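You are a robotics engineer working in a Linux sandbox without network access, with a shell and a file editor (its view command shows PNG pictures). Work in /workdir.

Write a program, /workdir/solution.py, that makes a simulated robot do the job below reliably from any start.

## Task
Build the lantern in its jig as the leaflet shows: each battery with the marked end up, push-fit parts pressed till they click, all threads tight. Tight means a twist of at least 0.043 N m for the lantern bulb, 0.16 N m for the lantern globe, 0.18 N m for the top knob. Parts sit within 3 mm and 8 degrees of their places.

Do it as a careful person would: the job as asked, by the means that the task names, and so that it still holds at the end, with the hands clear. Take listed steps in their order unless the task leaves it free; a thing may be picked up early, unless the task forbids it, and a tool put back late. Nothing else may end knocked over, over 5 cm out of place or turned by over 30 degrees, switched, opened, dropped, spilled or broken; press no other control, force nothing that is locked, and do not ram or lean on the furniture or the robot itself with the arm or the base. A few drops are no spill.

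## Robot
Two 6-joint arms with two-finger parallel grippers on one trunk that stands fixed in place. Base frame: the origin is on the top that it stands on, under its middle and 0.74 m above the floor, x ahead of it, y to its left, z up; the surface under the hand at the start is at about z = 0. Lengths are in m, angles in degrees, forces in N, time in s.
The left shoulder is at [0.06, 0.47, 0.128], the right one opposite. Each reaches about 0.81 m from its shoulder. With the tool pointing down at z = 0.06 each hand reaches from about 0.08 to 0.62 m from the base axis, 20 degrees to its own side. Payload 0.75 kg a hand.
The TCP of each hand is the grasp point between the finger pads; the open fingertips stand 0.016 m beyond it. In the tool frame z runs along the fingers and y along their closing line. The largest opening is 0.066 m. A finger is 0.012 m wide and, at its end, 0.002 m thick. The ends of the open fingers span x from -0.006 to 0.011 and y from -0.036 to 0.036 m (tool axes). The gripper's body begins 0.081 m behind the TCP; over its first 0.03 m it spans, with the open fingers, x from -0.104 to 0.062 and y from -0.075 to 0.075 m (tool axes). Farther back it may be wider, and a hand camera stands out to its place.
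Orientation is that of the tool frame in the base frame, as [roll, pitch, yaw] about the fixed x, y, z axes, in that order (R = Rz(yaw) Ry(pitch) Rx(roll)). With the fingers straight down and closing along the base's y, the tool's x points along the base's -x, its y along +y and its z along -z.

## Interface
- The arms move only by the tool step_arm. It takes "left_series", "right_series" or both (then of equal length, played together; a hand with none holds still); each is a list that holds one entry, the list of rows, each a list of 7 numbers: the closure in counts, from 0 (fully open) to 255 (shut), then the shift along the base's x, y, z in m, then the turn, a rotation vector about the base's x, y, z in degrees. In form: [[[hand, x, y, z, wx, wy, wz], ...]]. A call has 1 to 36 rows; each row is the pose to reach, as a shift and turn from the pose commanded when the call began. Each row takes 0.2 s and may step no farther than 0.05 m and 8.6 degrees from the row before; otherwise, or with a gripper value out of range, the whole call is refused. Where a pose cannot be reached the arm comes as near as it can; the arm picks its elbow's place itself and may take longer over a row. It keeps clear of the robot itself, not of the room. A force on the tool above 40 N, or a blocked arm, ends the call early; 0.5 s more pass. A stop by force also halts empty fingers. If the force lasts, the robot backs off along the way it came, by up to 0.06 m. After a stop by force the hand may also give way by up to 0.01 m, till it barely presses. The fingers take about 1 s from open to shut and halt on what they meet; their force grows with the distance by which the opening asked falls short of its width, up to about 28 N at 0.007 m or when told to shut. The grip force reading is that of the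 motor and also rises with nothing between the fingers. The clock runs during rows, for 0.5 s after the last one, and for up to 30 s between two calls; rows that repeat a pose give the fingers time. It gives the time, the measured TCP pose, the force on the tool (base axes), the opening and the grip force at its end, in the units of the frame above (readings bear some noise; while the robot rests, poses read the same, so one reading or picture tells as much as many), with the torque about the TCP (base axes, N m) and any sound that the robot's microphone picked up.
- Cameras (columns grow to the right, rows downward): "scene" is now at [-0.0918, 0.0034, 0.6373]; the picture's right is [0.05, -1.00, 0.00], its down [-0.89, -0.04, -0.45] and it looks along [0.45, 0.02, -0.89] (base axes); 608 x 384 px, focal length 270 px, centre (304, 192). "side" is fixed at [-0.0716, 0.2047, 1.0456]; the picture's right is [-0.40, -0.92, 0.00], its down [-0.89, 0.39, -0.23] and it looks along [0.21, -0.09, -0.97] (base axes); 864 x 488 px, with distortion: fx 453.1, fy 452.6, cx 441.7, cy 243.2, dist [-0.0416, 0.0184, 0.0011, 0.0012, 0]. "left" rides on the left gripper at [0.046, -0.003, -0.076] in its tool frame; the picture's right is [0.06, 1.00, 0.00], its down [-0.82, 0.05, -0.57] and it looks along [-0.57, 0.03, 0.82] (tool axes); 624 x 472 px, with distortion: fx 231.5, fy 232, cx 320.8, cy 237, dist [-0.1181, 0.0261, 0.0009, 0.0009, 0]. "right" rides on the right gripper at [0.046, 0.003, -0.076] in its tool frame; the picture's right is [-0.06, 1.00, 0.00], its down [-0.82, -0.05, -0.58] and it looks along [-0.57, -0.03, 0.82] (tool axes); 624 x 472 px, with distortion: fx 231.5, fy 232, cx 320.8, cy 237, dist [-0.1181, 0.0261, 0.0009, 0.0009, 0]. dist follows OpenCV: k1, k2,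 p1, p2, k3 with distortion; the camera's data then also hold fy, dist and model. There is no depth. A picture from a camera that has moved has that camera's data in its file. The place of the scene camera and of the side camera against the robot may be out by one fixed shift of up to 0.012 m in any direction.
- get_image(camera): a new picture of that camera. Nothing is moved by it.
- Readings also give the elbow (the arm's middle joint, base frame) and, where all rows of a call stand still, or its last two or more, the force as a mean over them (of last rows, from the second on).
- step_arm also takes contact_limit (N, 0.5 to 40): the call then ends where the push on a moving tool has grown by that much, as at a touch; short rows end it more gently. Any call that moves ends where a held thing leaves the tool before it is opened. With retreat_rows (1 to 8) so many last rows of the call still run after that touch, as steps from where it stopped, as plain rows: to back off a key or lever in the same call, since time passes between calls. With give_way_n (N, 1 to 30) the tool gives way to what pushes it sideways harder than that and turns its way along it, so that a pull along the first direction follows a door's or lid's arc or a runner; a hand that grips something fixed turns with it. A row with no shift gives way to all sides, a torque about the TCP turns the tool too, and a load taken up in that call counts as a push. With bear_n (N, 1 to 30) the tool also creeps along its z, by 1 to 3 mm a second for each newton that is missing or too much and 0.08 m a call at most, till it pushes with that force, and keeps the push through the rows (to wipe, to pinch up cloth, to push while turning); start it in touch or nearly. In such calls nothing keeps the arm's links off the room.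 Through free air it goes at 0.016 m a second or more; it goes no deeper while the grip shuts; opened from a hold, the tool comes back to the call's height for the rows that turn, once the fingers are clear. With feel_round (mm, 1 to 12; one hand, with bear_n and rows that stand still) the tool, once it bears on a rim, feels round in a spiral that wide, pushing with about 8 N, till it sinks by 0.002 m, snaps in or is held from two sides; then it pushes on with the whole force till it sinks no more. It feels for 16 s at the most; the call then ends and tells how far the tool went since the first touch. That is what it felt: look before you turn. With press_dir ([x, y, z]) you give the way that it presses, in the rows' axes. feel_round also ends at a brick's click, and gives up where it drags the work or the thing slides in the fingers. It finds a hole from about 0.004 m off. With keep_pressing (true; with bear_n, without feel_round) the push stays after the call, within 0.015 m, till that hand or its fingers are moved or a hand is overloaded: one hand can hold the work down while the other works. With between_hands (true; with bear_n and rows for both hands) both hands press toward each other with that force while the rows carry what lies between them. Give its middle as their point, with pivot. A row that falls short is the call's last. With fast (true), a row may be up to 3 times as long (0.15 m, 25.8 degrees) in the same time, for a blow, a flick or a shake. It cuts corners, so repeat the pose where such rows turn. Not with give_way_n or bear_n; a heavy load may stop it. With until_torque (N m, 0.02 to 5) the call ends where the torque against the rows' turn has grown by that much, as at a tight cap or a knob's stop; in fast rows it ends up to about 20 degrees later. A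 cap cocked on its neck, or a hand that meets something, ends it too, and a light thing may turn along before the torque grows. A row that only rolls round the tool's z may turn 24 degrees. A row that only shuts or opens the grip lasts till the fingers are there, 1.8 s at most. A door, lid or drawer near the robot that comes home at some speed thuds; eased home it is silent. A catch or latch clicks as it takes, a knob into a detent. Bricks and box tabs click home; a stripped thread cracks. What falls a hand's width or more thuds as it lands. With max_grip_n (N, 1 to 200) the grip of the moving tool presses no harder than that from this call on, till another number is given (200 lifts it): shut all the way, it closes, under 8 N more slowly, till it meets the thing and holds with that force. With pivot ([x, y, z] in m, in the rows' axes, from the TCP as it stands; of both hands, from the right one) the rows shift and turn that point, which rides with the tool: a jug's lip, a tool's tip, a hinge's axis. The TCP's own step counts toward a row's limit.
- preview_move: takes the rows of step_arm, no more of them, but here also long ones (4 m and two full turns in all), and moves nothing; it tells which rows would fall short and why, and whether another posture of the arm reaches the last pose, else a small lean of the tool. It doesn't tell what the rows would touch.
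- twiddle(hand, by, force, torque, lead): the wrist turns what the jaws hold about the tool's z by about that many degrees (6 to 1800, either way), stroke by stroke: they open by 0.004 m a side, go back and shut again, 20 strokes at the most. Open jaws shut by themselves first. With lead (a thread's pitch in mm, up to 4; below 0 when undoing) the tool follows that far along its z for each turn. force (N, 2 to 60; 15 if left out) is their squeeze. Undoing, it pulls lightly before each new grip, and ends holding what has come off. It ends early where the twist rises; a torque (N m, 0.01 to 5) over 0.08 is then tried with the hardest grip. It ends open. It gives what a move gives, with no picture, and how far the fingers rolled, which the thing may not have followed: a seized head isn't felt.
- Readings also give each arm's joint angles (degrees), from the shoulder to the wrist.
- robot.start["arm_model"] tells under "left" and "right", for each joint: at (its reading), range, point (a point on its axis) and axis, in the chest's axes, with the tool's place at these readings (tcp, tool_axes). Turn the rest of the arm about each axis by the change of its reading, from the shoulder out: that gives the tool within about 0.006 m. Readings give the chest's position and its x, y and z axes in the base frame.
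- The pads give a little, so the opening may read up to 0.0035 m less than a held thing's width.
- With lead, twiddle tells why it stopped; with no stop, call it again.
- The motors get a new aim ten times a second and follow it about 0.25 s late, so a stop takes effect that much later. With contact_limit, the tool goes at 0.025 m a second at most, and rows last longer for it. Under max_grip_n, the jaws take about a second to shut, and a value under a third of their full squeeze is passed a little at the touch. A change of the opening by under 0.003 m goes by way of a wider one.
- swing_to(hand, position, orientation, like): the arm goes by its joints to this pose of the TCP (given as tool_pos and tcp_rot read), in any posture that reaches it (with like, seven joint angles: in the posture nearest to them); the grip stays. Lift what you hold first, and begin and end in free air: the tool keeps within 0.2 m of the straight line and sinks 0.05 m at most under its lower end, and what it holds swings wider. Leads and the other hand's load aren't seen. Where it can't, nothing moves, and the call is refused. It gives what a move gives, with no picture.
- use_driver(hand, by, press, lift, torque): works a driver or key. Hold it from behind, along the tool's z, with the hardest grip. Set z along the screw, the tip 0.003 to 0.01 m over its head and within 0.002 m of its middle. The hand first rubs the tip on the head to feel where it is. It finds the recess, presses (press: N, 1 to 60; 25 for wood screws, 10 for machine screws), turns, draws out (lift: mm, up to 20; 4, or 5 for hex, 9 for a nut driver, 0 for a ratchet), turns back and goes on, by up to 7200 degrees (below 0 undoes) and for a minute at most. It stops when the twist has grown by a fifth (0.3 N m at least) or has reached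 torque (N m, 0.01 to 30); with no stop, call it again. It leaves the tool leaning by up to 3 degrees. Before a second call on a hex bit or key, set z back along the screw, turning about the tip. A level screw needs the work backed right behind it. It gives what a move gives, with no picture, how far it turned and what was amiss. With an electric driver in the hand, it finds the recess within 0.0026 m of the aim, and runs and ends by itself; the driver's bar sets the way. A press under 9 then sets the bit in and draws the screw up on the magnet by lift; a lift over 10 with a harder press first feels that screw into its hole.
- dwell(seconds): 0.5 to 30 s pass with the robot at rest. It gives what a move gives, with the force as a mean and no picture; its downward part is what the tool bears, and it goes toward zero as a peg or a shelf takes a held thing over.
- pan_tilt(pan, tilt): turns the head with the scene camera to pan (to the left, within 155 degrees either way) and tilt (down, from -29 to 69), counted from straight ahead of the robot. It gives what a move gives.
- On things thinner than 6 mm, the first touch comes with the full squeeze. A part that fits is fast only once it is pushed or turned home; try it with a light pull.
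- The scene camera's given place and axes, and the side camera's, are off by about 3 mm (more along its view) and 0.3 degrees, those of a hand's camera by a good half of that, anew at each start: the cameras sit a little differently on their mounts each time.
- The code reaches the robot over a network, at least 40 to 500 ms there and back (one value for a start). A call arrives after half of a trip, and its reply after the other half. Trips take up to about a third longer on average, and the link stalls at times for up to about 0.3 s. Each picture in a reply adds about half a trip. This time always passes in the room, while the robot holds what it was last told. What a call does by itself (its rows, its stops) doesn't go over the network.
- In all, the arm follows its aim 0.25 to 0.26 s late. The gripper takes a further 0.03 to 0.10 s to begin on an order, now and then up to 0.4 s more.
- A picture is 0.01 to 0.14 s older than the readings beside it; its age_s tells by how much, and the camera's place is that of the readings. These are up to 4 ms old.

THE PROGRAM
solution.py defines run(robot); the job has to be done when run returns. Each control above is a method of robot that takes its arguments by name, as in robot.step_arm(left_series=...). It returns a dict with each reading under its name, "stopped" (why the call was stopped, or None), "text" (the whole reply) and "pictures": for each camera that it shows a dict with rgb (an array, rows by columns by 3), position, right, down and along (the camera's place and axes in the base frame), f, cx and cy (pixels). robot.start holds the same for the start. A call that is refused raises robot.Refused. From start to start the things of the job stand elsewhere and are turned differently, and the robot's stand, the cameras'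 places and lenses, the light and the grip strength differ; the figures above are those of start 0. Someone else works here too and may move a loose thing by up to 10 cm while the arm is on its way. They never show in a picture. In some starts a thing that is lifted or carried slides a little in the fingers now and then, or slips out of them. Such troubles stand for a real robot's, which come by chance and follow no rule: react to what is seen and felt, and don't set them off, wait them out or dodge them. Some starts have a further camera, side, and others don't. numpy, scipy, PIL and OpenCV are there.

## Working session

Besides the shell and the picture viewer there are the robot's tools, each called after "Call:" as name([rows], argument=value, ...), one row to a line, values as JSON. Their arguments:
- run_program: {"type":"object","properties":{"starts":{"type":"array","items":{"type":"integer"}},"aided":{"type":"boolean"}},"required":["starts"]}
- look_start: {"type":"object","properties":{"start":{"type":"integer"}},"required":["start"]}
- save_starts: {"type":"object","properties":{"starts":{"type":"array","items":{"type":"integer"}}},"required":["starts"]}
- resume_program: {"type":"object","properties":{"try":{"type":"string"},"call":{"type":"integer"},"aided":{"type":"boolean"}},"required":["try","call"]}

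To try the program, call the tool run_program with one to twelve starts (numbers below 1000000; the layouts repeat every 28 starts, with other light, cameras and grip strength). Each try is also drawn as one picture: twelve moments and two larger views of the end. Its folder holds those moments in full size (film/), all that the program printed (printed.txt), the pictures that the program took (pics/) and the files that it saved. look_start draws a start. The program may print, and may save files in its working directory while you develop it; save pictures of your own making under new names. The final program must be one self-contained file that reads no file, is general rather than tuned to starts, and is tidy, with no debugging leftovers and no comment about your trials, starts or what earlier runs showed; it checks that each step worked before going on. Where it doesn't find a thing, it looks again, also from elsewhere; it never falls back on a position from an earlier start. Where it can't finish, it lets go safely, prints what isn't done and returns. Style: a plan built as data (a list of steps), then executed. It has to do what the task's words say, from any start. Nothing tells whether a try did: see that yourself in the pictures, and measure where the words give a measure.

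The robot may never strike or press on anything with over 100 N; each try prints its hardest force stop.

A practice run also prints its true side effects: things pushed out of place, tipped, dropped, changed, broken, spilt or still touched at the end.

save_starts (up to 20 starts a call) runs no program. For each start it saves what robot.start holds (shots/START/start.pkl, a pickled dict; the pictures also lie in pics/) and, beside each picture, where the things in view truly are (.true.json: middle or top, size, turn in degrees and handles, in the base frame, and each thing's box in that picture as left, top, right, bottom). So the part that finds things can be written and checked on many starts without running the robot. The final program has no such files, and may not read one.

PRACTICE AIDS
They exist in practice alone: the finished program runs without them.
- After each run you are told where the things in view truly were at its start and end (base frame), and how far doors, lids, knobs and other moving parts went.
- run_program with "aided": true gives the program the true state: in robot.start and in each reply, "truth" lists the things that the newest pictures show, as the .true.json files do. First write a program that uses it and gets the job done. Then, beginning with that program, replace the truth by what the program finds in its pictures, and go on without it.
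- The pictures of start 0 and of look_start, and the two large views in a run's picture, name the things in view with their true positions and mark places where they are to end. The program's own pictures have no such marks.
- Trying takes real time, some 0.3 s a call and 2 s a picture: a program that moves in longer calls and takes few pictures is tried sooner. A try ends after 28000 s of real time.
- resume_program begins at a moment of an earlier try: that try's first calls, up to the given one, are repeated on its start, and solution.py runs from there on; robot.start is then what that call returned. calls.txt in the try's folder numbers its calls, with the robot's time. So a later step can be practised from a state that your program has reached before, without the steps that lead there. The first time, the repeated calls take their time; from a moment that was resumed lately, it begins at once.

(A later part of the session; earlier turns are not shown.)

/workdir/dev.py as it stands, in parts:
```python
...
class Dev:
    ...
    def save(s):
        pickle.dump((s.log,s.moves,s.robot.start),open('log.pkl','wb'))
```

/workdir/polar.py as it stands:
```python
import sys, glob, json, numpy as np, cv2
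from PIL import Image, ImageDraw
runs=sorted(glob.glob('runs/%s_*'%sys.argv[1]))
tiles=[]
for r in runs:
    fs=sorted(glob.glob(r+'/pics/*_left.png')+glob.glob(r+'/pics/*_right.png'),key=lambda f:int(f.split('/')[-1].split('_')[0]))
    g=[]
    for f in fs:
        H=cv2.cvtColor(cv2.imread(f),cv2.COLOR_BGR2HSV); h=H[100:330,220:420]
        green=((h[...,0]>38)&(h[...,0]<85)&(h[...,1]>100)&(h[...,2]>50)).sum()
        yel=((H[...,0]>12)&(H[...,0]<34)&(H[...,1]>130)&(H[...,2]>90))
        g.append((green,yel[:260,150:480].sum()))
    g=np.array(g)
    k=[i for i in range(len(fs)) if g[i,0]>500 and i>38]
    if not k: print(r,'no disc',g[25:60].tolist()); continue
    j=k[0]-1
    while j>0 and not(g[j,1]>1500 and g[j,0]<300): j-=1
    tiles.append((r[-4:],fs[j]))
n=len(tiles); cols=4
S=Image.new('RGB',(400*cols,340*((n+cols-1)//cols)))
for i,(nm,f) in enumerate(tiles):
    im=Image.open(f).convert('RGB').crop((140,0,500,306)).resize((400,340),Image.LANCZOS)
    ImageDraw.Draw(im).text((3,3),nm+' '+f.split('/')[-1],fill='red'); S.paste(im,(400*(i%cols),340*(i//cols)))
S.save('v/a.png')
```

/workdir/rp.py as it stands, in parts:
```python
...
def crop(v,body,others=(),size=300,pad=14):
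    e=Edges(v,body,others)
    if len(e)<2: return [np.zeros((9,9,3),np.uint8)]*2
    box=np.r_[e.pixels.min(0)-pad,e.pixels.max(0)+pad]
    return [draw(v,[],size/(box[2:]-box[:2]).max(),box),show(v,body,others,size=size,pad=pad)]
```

```bash
cd /workdir && cp final_v3.py solution.py && cmp solution.py runs/054_start4482/solution.py && echo restored; for r in runs/055_*; do echo == $r; grep "screw" $r/log.txt | awk '{printf "%s %s %s %s |", $3,$4,$5,$6; n=(NF-5>7?NF-5:7); for(i=n;i<=NF;i++) printf " %s",$i; print ""}'; echo "clicks: $(grep '>>' $r/log.txt | grep -ci click)  pops: $(grep '>>' $r/log.txt | grep -ci 'pop') cracks: $(grep '>>' $r/log.txt | grep -ci crack) thuds: $(grep '>>' $r/log.txt | grep -ci thud)"; grep PRINT $r/log.txt; done
```

```text
restored
== runs/055_start5600
894.9639549591338 True idle 0.020 | 19:-0.04 11:0.05 19:0.00 19:-0.01 19:0.00 19:0.08
906.9639549591338 True idle 0.020 | 4:0.07 4:0.05 4:0.12
382.8574294455266 True idle 0.017 | 159:-0.02 112:-0.06 112:0.05
486.8574294455266 False idle 0.017 | 4:0.08 4:0.00 4:0.02 4:0.02 4:0.02 4:0.01
598.8574294455266 True idle 0.017 | 112:0.08
662.8574294455266 False idle 0.017 | 4:0.01 4:0.02 4:0.00 4:0.01 4:0.01 4:0.03
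719.8574294455266 True idle 0.040 | 19:0.02 19:0.00 19:0.18
731.8574294455266 True idle 0.040 | 4:0.16 4:0.24 4:0.31
2135.289018889541 True idle 0.040 | 19:-0.01 19:0.00 19:0.00 19:0.01 19:-0.01 10:0.06
2171.289018889541 True idle 0.040 | 4:0.10 4:0.09 4:0.14 4:0.24 4:0.26 4:0.33
clicks: 0  pops: 0 cracks: 0 thuds: 0
 925 PRINT steps done 20 clock 1447 real 2091 cpu 206
== runs/055_start5601
898.0724624658417 True idle 0.040 | 19:-0.01 10:0.02 19:0.01 19:0.01 19:0.04 19:0.27
902.0724624658417 True idle 0.040 | 4:0.27
549.6804349493249 True idle 0.037 | 112:-0.02 112:-0.00 106:0.02 19:-0.03 19:0.03 19:0.05
609.6804349493249 False idle 0.037 | 4:0.04 4:0.00 4:0.03 4:0.01 4:0.02 4:0.04
818.6804349493249 True idle 0.042 | 19:0.00 19:0.03 19:0.02 19:-0.00 19:0.05 19:0.06
830.6804349493249 True idle 0.042 | 4:0.24 4:0.22 4:0.30
1262.3005850060295 True idle 0.037 | 112:0.01 105:-0.02 112:-0.01 112:-0.03 105:0.02 112:0.06
1294.3005850060295 False idle 0.037 | 4:0.00 4:-0.01 4:0.01 4:0.00 4:0.00 4:0.04
2162.600138162308 True idle 0.030 | 19:-0.02 19:-0.01 19:0.01 19:0.03 19:0.04 19:0.13
2178.600138162308 True idle 0.030 | 4:0.16 4:0.19 4:0.22 4:0.27
clicks: 0  pops: 0 cracks: 0 thuds: 0
 948 PRINT steps done 20 clock 1339 real 2054 cpu 240
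== runs/055_start5608
907.2436028532582 True idle 0.020 | 19:0.03 10:0.00 19:0.03 19:-0.02 19:0.04 19:0.10
911.2436028532582 True idle 0.020 | 4:0.18
748.5950282517358 True idle 0.040 | 19:-0.02 19:-0.00 19:-0.05 19:-0.03 19:0.02 19:0.09
760.5950282517358 True idle 0.040 | 4:0.15 4:0.23 4:0.27
2168.640302708459 True idle 0.030 | 19:0.01 19:-0.03 19:0.01 19:0.00 11:0.04 19:0.16
2184.640302708459 True idle 0.030 | 4:0.17 4:0.20 4:0.26 4:0.35
clicks: 0  pops: 0 cracks: 0 thuds: 0
 862 PRINT steps done 20 clock 1370 real 1903 cpu 187
== runs/055_start5613
828.8897446529834 True idle 0.010 | 19:0.04 19:0.00 19:0.00 19:0.00 19:0.02 10:0.06
860.8897446529834 False idle 0.010 | 4:0.01 4:0.00 4:0.01 4:-0.01 4:0.02 4:0.02
898.8897446529834 True idle 0.010 | 19:0.04 19:0.07
902.8897446529834 True idle 0.010 | 4:0.13
708.7818605511881 True idle 0.065 | 19:0.03 19:0.00 19:0.02 19:-0.06 19:0.01 19:0.07
728.7818605511881 True idle 0.065 | 4:0.10 4:0.15 4:0.18 4:0.23 4:0.27
2146.723149247288 True idle 0.050 | 19:0.04 19:0.02 19:0.01 19:0.00 19:-0.01 11:0.06
2170.723149247288 True idle 0.050 | 4:0.08 4:0.09 4:0.10 4:0.21 4:0.23 4:0.28
clicks: 0  pops: 0 cracks: 0 thuds: 0
 892 PRINT steps done 20 clock 1342 real 1945 cpu 173
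== runs/055_start5618
895.6950522102256 True idle 0.010 | 19:-0.02 11:0.03 19:0.03 19:0.00 19:0.01 19:0.07
903.6950522102256 True idle 0.010 | 4:0.05 4:0.23
715.7546949590211 True idle 0.037 | 19:0.04 19:-0.02 19:0.00 19:0.02 19:0.02 19:0.23
719.7546949590211 True idle 0.037 | 4:0.25
2155.5858242317945 True idle 0.030 | 19:-0.04 19:0.02 19:0.01 19:0.01 10:0.03 19:0.13
2175.5858242317945 True idle 0.030 | 4:0.14 4:0.15 4:0.20 4:0.21 4:0.33
clicks: 0  pops: 0 cracks: 0 thuds: 0
 929 PRINT steps done 20 clock 1598 real 2185 cpu 194
== runs/055_start5624
904.4398304789826 True idle 0.020 | 19:0.01 11:-0.01 19:0.04 19:0.00 19:0.05 19:0.14
908.4398304789826 True idle 0.020 | 4:0.11
707.6551102609858 True idle 0.050 | 19:-0.05 19:-0.01 19:0.03 19:0.00 19:0.01 19:0.17
715.6551102609858 True idle 0.050 | 4:0.16 4:0.28
1157.056640460517 True idle 0.045 | 112:0.01 112:-0.01 106:0.03 112:-0.06 112:-0.03 105:0.07
1189.056640460517 False idle 0.045 | 4:-0.01 4:-0.00 4:0.03 4:-0.00 4:0.01 4:-0.01
1960.0817353247517 True idle 0.050 | 112:0.03 105:0.02 112:0.01 112:-0.02 106:0.01 112:0.06
1992.0817353247517 False idle 0.050 | 4:-0.04 4:-0.02 4:0.01 4:0.02 4:0.03 4:-0.01
2163.0817353247517 True idle 0.045 | 19:-0.02 19:-0.02 19:-0.01 19:0.04 19:-0.03 19:0.07
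2183.0817353247517 True idle 0.045 | 4:0.15 4:0.14 4:0.20 4:0.24 4:0.29
clicks: 0  pops: 0 cracks: 0 thuds: 0
 930 PRINT steps done 20 clock 1215 real 1876 cpu 182
```

```bash
cd /workdir && for r in runs/055_*; do echo == $r; awk '/== STEP/{s=$5} /sound|snap|click|pop|thud|crack/{print s": "$0}' $r/log.txt | sed -E 's/lags.*[0-9]N//' | cut -c1-170; done | head -100; grep -n "heard" solution.py
```

```text
== runs/055_start5600
cover:  294    >> heard: snap
cover:  294  lower True [ 1.9 -0.9 -0.7]  {'snap'}
button:  373    >> heard: snap
button:  373  lower True [-0.2  0.1 -0.2]  {'snap'}
bar:  664    >> heard: snap
bar:  664  lower True [ 0.3  0.3 -0. ]  {'snap'}
bar:  685    >> heard: snap
bar:  685  lower True [ 0.7 -0.2  1.8]  {'snap'}
bar:  706    >> heard: snap
bar:  706  lower True [1.1 1.5 1.3]  {'snap'}
bar:  734    >> heard: snap
bar:  734  lower True [0.3 0.3 1.4]  {'snap'}
handle:  922    >> heard: snap
handle:  922  lower True [-0.3  0.9 -0.3]  {'snap'}
== runs/055_start5601
cover:  296    >> heard: snap
cover:  296  lower True [-2.1 -0.9  0.3]  {'snap'}
button:  389    >> heard: snap
button:  390  lower True [-0.5 -0.3  1.1]  {'snap'}
bar:  623    >> heard: snap
bar:  623  lower True [-1.  -0.5  1.2]  {'snap'}
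bar:  645    >> heard: snap
bar:  645  lower True [ 0.  -2.1  2.3]  {'snap'}
bar:  669    >> heard: snap
bar:  669  lower True [-1.   0.9  1.9]  {'snap'}
bar:  701    >> heard: snap
bar:  701  lower True [-0.4 -0.2  1.1]  {'snap'}
handle:  944    >> heard: snap
handle:  944  lower True [-0.3  1.8 -1.2]  {'snap'}
== runs/055_start5608
cover:  252    >> heard: snap
cover:  252  lower True [-0.8 -0.3  0. ]  {'snap'}
button:  296    >> heard: snap
button:  297  lower True [-0.1  0.3  0.2]  {'snap'}
bar:  567    >> heard: snap
bar:  567  lower True [-0.1 -0.3  0.8]  {'snap'}
bar:  596    >> heard: snap
bar:  596  lower True [ 0.5 -1.2  1.5]  {'snap'}
bar:  619    >> heard: snap
bar:  619  lower True [-0.1 -0.1  0.5]  {'snap'}
bar:  647    >> heard: snap
bar:  647  lower True [-0.4  0.9  1.5]  {'snap'}
handle:  859    >> heard: snap
handle:  859  lower True [-1.2  0.8 -2.5]  {'snap'}
== runs/055_start5613
cover:  263    >> heard: snap
cover:  263  lower True [-0.1 -1.6 -0.4]  {'snap'}
button:  341    >> heard: snap
button:  342  lower True [-0.6  0.   0.7]  {'snap'}
bar:  606    >> heard: snap
bar:  606  lower True [ 0.3 -1.2 -0.9]  {'snap'}
bar:  626    >> heard: snap
bar:  626  lower True [ 1.5 -2.   1.7]  {'snap'}
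bar:  657    >> heard: snap
bar:  657  lower True [-0.2 -0.2  0.6]  {'snap'}
bar:  684    >> heard: snap
bar:  684  lower True [-0.  -0.6  0.9]  {'snap'}
handle:  889    >> heard: snap
handle:  889  lower True [ 0.3 -0.5 -3.1]  {'snap'}
== runs/055_start5618
cover:  306    >> heard: snap
cover:  306  lower True [ 1.5  0.4 -0.1]  {'snap'}
button:  402    >> heard: snap
button:  402  lower True [-0.2  0.3  0.1]  {'snap'}
bar:  613    >> heard: snap
bar:  613  lower True [0.4 0.5 1.2]  {'snap'}
bar:  639    >> heard: snap
bar:  639  lower True [ 1.6 -1.6  1. ]  {'snap'}
bar:  665    >> heard: snap
bar:  665  lower True [ 0.6 -0.3 -0.3]  {'snap'}
bar:  692    >> heard: snap
bar:  692  lower True [ 1.  -0.2 -2.3]  {'snap'}
handle:  926    >> heard: snap
handle:  926  lower True [ 1.5 -0.2 -1.6]  {'snap'}
== runs/055_start5624
cover:  286    >> heard: snap
cover:  286  lower True [-0.4  0.5  0.3]  {'snap'}
button:  340    >> heard: snap
button:  340  lower True [ 0.1 -0.2  0.2]  {'snap'}
bar:  585    >> heard: snap
bar:  585  lower True [-0.1 -0.1  1.4]  {'snap'}
bar:  613    >> heard: snap
bar:  613  lower True [0.1 0.6 1. ]  {'snap'}
bar:  638    >> heard: snap
bar:  638  lower True [0.3 0.6 1.1]  {'snap'}
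bar:  666    >> heard: snap
bar:  666  lower True [ 1.5 -1.2 -0.3]  {'snap'}
handle:  926    >> heard: snap
handle:  926  lower True [-0.3  1.5 -3. ]  {'snap'}
797:        self.held, self.in_hand, self.closure, self.heard = None, pose(), 0, set()
812:        self.heard |= {sound for sound in ('snap', 'pop') if re.search('heard:.*' + sound, reply['text'])}
2065:        arm.heard.discard('snap')
2067:        while not ('snap' in arm.heard if snaps else height < end + 1.5 and aim < end - 1):
2072:                return 'snap' in arm.heard if snaps else height < end + leeway
2444:        """If something was heard to pop out, the push-fit parts are pressed home again."""
2445:        if any('pop' in arm.heard for arm in self.cell.arms):
2450:                arm.heard.clear()
```

```bash
cd /workdir && python3 polar.py 055 && python3 - <<'E'
import glob
from PIL import Image, ImageDraw
runs=sorted(glob.glob('runs/055_*'))
A=Image.open('v/a.png')
S=Image.new('RGB',(1600,A.size[1]+400)); S.paste(A,(0,0))
for i,r in enumerate(runs):
    im=Image.open(sorted(glob.glob(r+'/film/11_*.png'))[0]).convert('RGB'); w,h=im.size
    c=im.crop((int(w*.35),int(h*.05),int(w*.62),int(h*.70))).resize((266,400),Image.LANCZOS)
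    ImageDraw.Draw(c).text((3,3),r[-4:],fill='red'); S.paste(c,(266*i,A.size[1]))
S.save('v/ends55.png')
E
```

```text
(no output)
```

View /workdir/v/ends55.png

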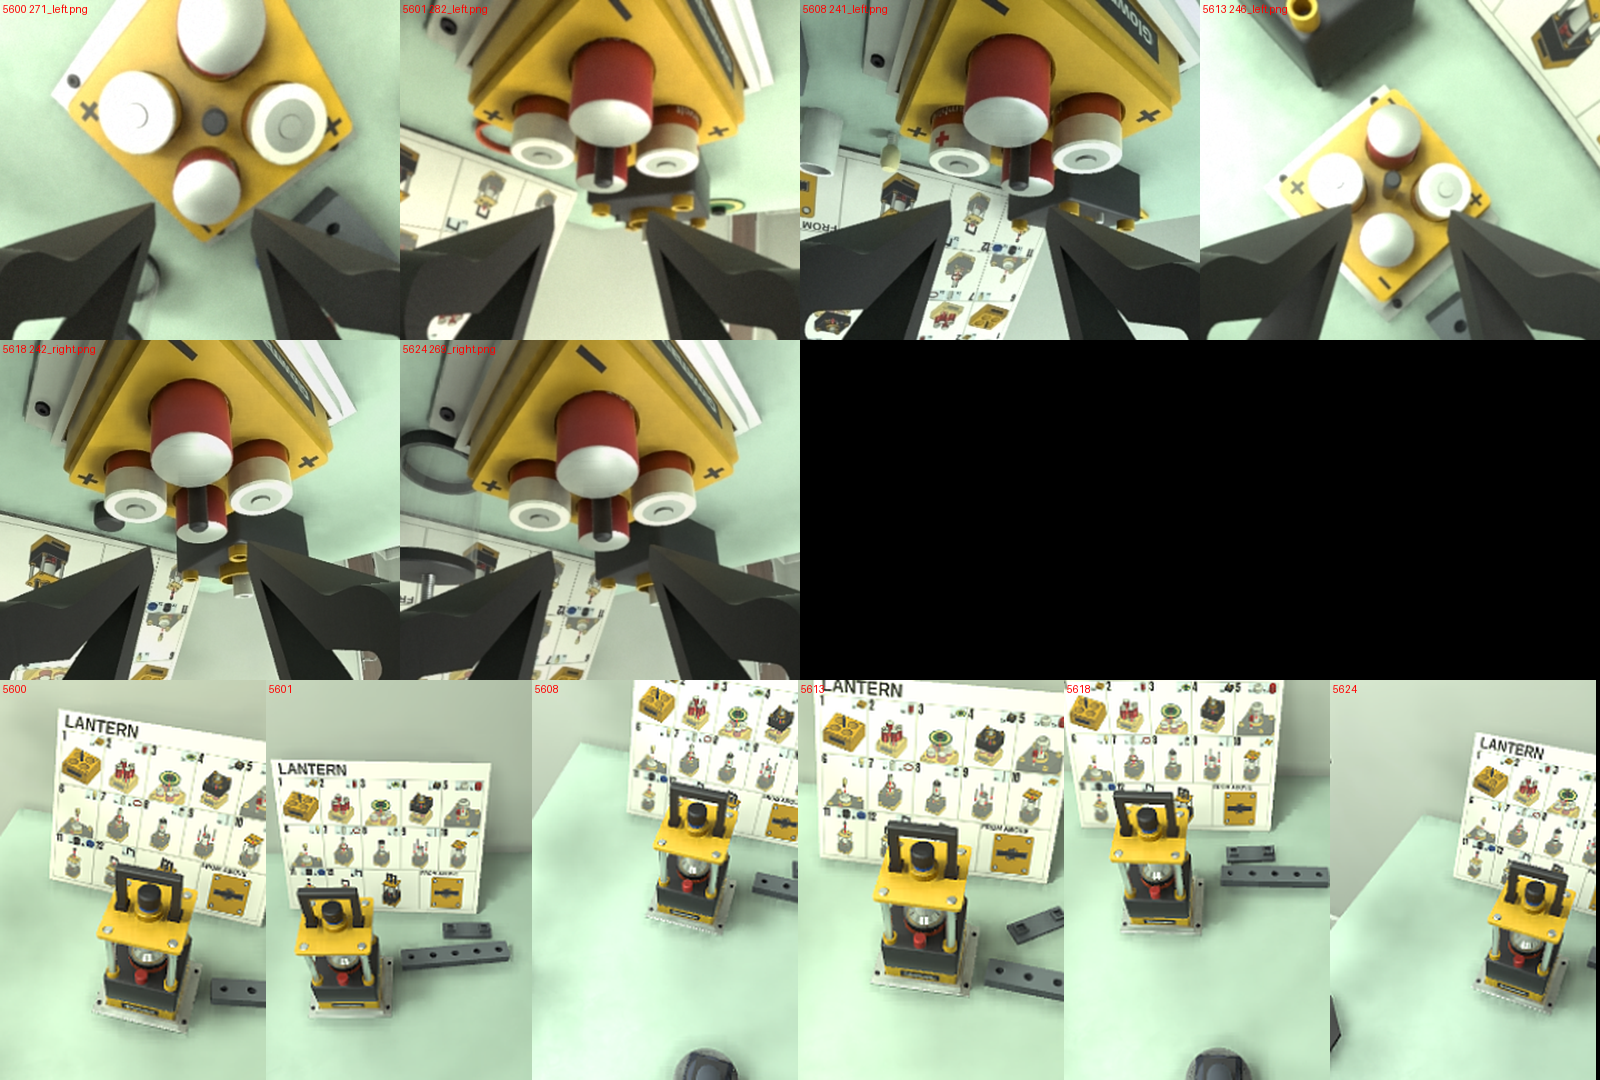

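```bash
cd /workdir; for r in runs/04[1-79]_* runs/055_*; do [ -f $r/log.txt ] && awk -v r=$r '/== STEP/{s=$5; if(s=="bulb")b=1} s=="button" && /heard:.*snap/{n++} s=="button" && /heard:.*pop/{p++} END{if(b) print r, n+0, p+0}' $r/log.txt; done | awk '{print} {t++; if($2>0)k++} END{print "clicked",k,"of",t}' | grep -v " 1 0$"; sed -n 2055,2080p solution.py; grep -n "snaps" solution.py; sed -n 2440,2456p solution.py
```

```text
clicked 44 of 44
            self.goal = self.scout.track(host, view) @ self.seat
        self.goal = shifted(self.goal, about(Z, heading(self.arm.tool[:3, 1])) @ np.r_[aside, 0] * MM)
        lowest = self.arm.posture(self.tool_for(0), self.arm.q)
        if lowest is None or self.cell.room(self.arm, [lowest], spare=[self.thing], grasping=True)[0] < -2 * MM:
            raise Trouble(f'the {self.thing.kind} cannot be set down as it lies in the hand')
        self.settle(self.place.entry + 3, across=(0.8 if self.place.entry else 2) * MM, height=1.5 * MM)

    def lower(self, end, snaps, leeway):
        """Lowers the thing till it snaps in, or rests at that height or a little higher; tells whether it did."""
        arm = self.arm
        arm.heard.discard('snap')
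        aim = height = self.height()
        while not ('snap' in arm.heard if snaps else height < end + 1.5 and aim < end - 1):
            lag = height - aim
            if lag > (7.5 if snaps else 6) or np.linalg.norm(arm.force) > 27 or height < end - (7 if snaps else 4):
                if snaps and -7 < height < self.place.entry - 3:
                    arm.bear(12)
                return 'snap' in arm.heard if snaps else height < end + leeway
            stride = 15 if height < self.place.entry - 2 and lag < 2.5 else 5 if lag < 1.5 else 2.5
            aim = max(aim - stride, min(aim - 2.5, end + 2))
            arm.straight(self.tool_for(aim), free=False)
            height = self.height()
        return True

    def release(self, bodies):
        """Opens the fingers and lifts them clear of the thing and of these bodies."""
2062:    def lower(self, end, snaps, leeway):
2063:        """Lowers the thing till it snaps in, or rests at that height or a little higher; tells whether it did."""
2067:        while not ('snap' in arm.heard if snaps else height < end + 1.5 and aim < end - 1):
2069:            if lag > (7.5 if snaps else 6) or np.linalg.norm(arm.force) > 27 or height < end - (7 if snaps else 4):
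2070:                if snaps and -7 < height < self.place.entry - 3:
2072:                return 'snap' in arm.heard if snaps else height < end + leeway
2087:    def insert(self, leeway, end=0.0, snaps=False):
2093:            self.bumped = not self.lower(end, snaps, leeway)
2255:# entry, clear: see Place; drop: how far it falls in by itself; snaps: whether it clicks home;
2258:Step = namedtuple('Step', 'kind seat entry clear over drop snaps bulky leeway', defaults=(0, False, 0, False, False, 3.5))
2310:                        return self.mend_snaps()
2349:        leg.insert(step.leeway, thread.mouth if thread else 0, step.snaps)
2361:        leg.thing.fitted = leg.arrived = tight if step.kind in THREADS else step.snaps or self.confirm(step)
2395:            raised = THREADS[step.kind].mouth if step.kind in THREADS else 2 * step.snaps
2443:    def mend_snaps(self):
2488:    Step('cover', (0, 0, 38.5), entry=9, clear=50, snaps=True, bulky=True),
2495:    *[Step('bar', (x, y, 92.9), entry=9.6, snaps=True) for x, y in POSTS],
2499:    Step('handle', (0, 0, 195), entry=9, clear=40, snaps=True)]
        if arm.held:
            raise Trouble(f'the {thing.kind} cannot be put down')

    def mend_snaps(self):
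        """If something was heard to pop out, the push-fit parts are pressed home again."""
        if any('pop' in arm.heard for arm in self.cell.arms):
            for thing in reversed(self.cell.lantern()):
                if thing.kind in PRESS_POINTS:
                    self.press(apply(thing.where, np.array(PRESS_POINTS[thing.kind]) * MM))
            for arm in self.cell.arms:
                arm.heard.clear()

    def press(self, point):
        """Presses on a point with the shut fingertips, if a hand gets there."""
        cell = self.cell
        for arm, yaw in product(cell.arms, (0, 45, -45, 90, -90)):
            rot = tool_down(heading(point - arm.link.shoulder) + yaw)
```

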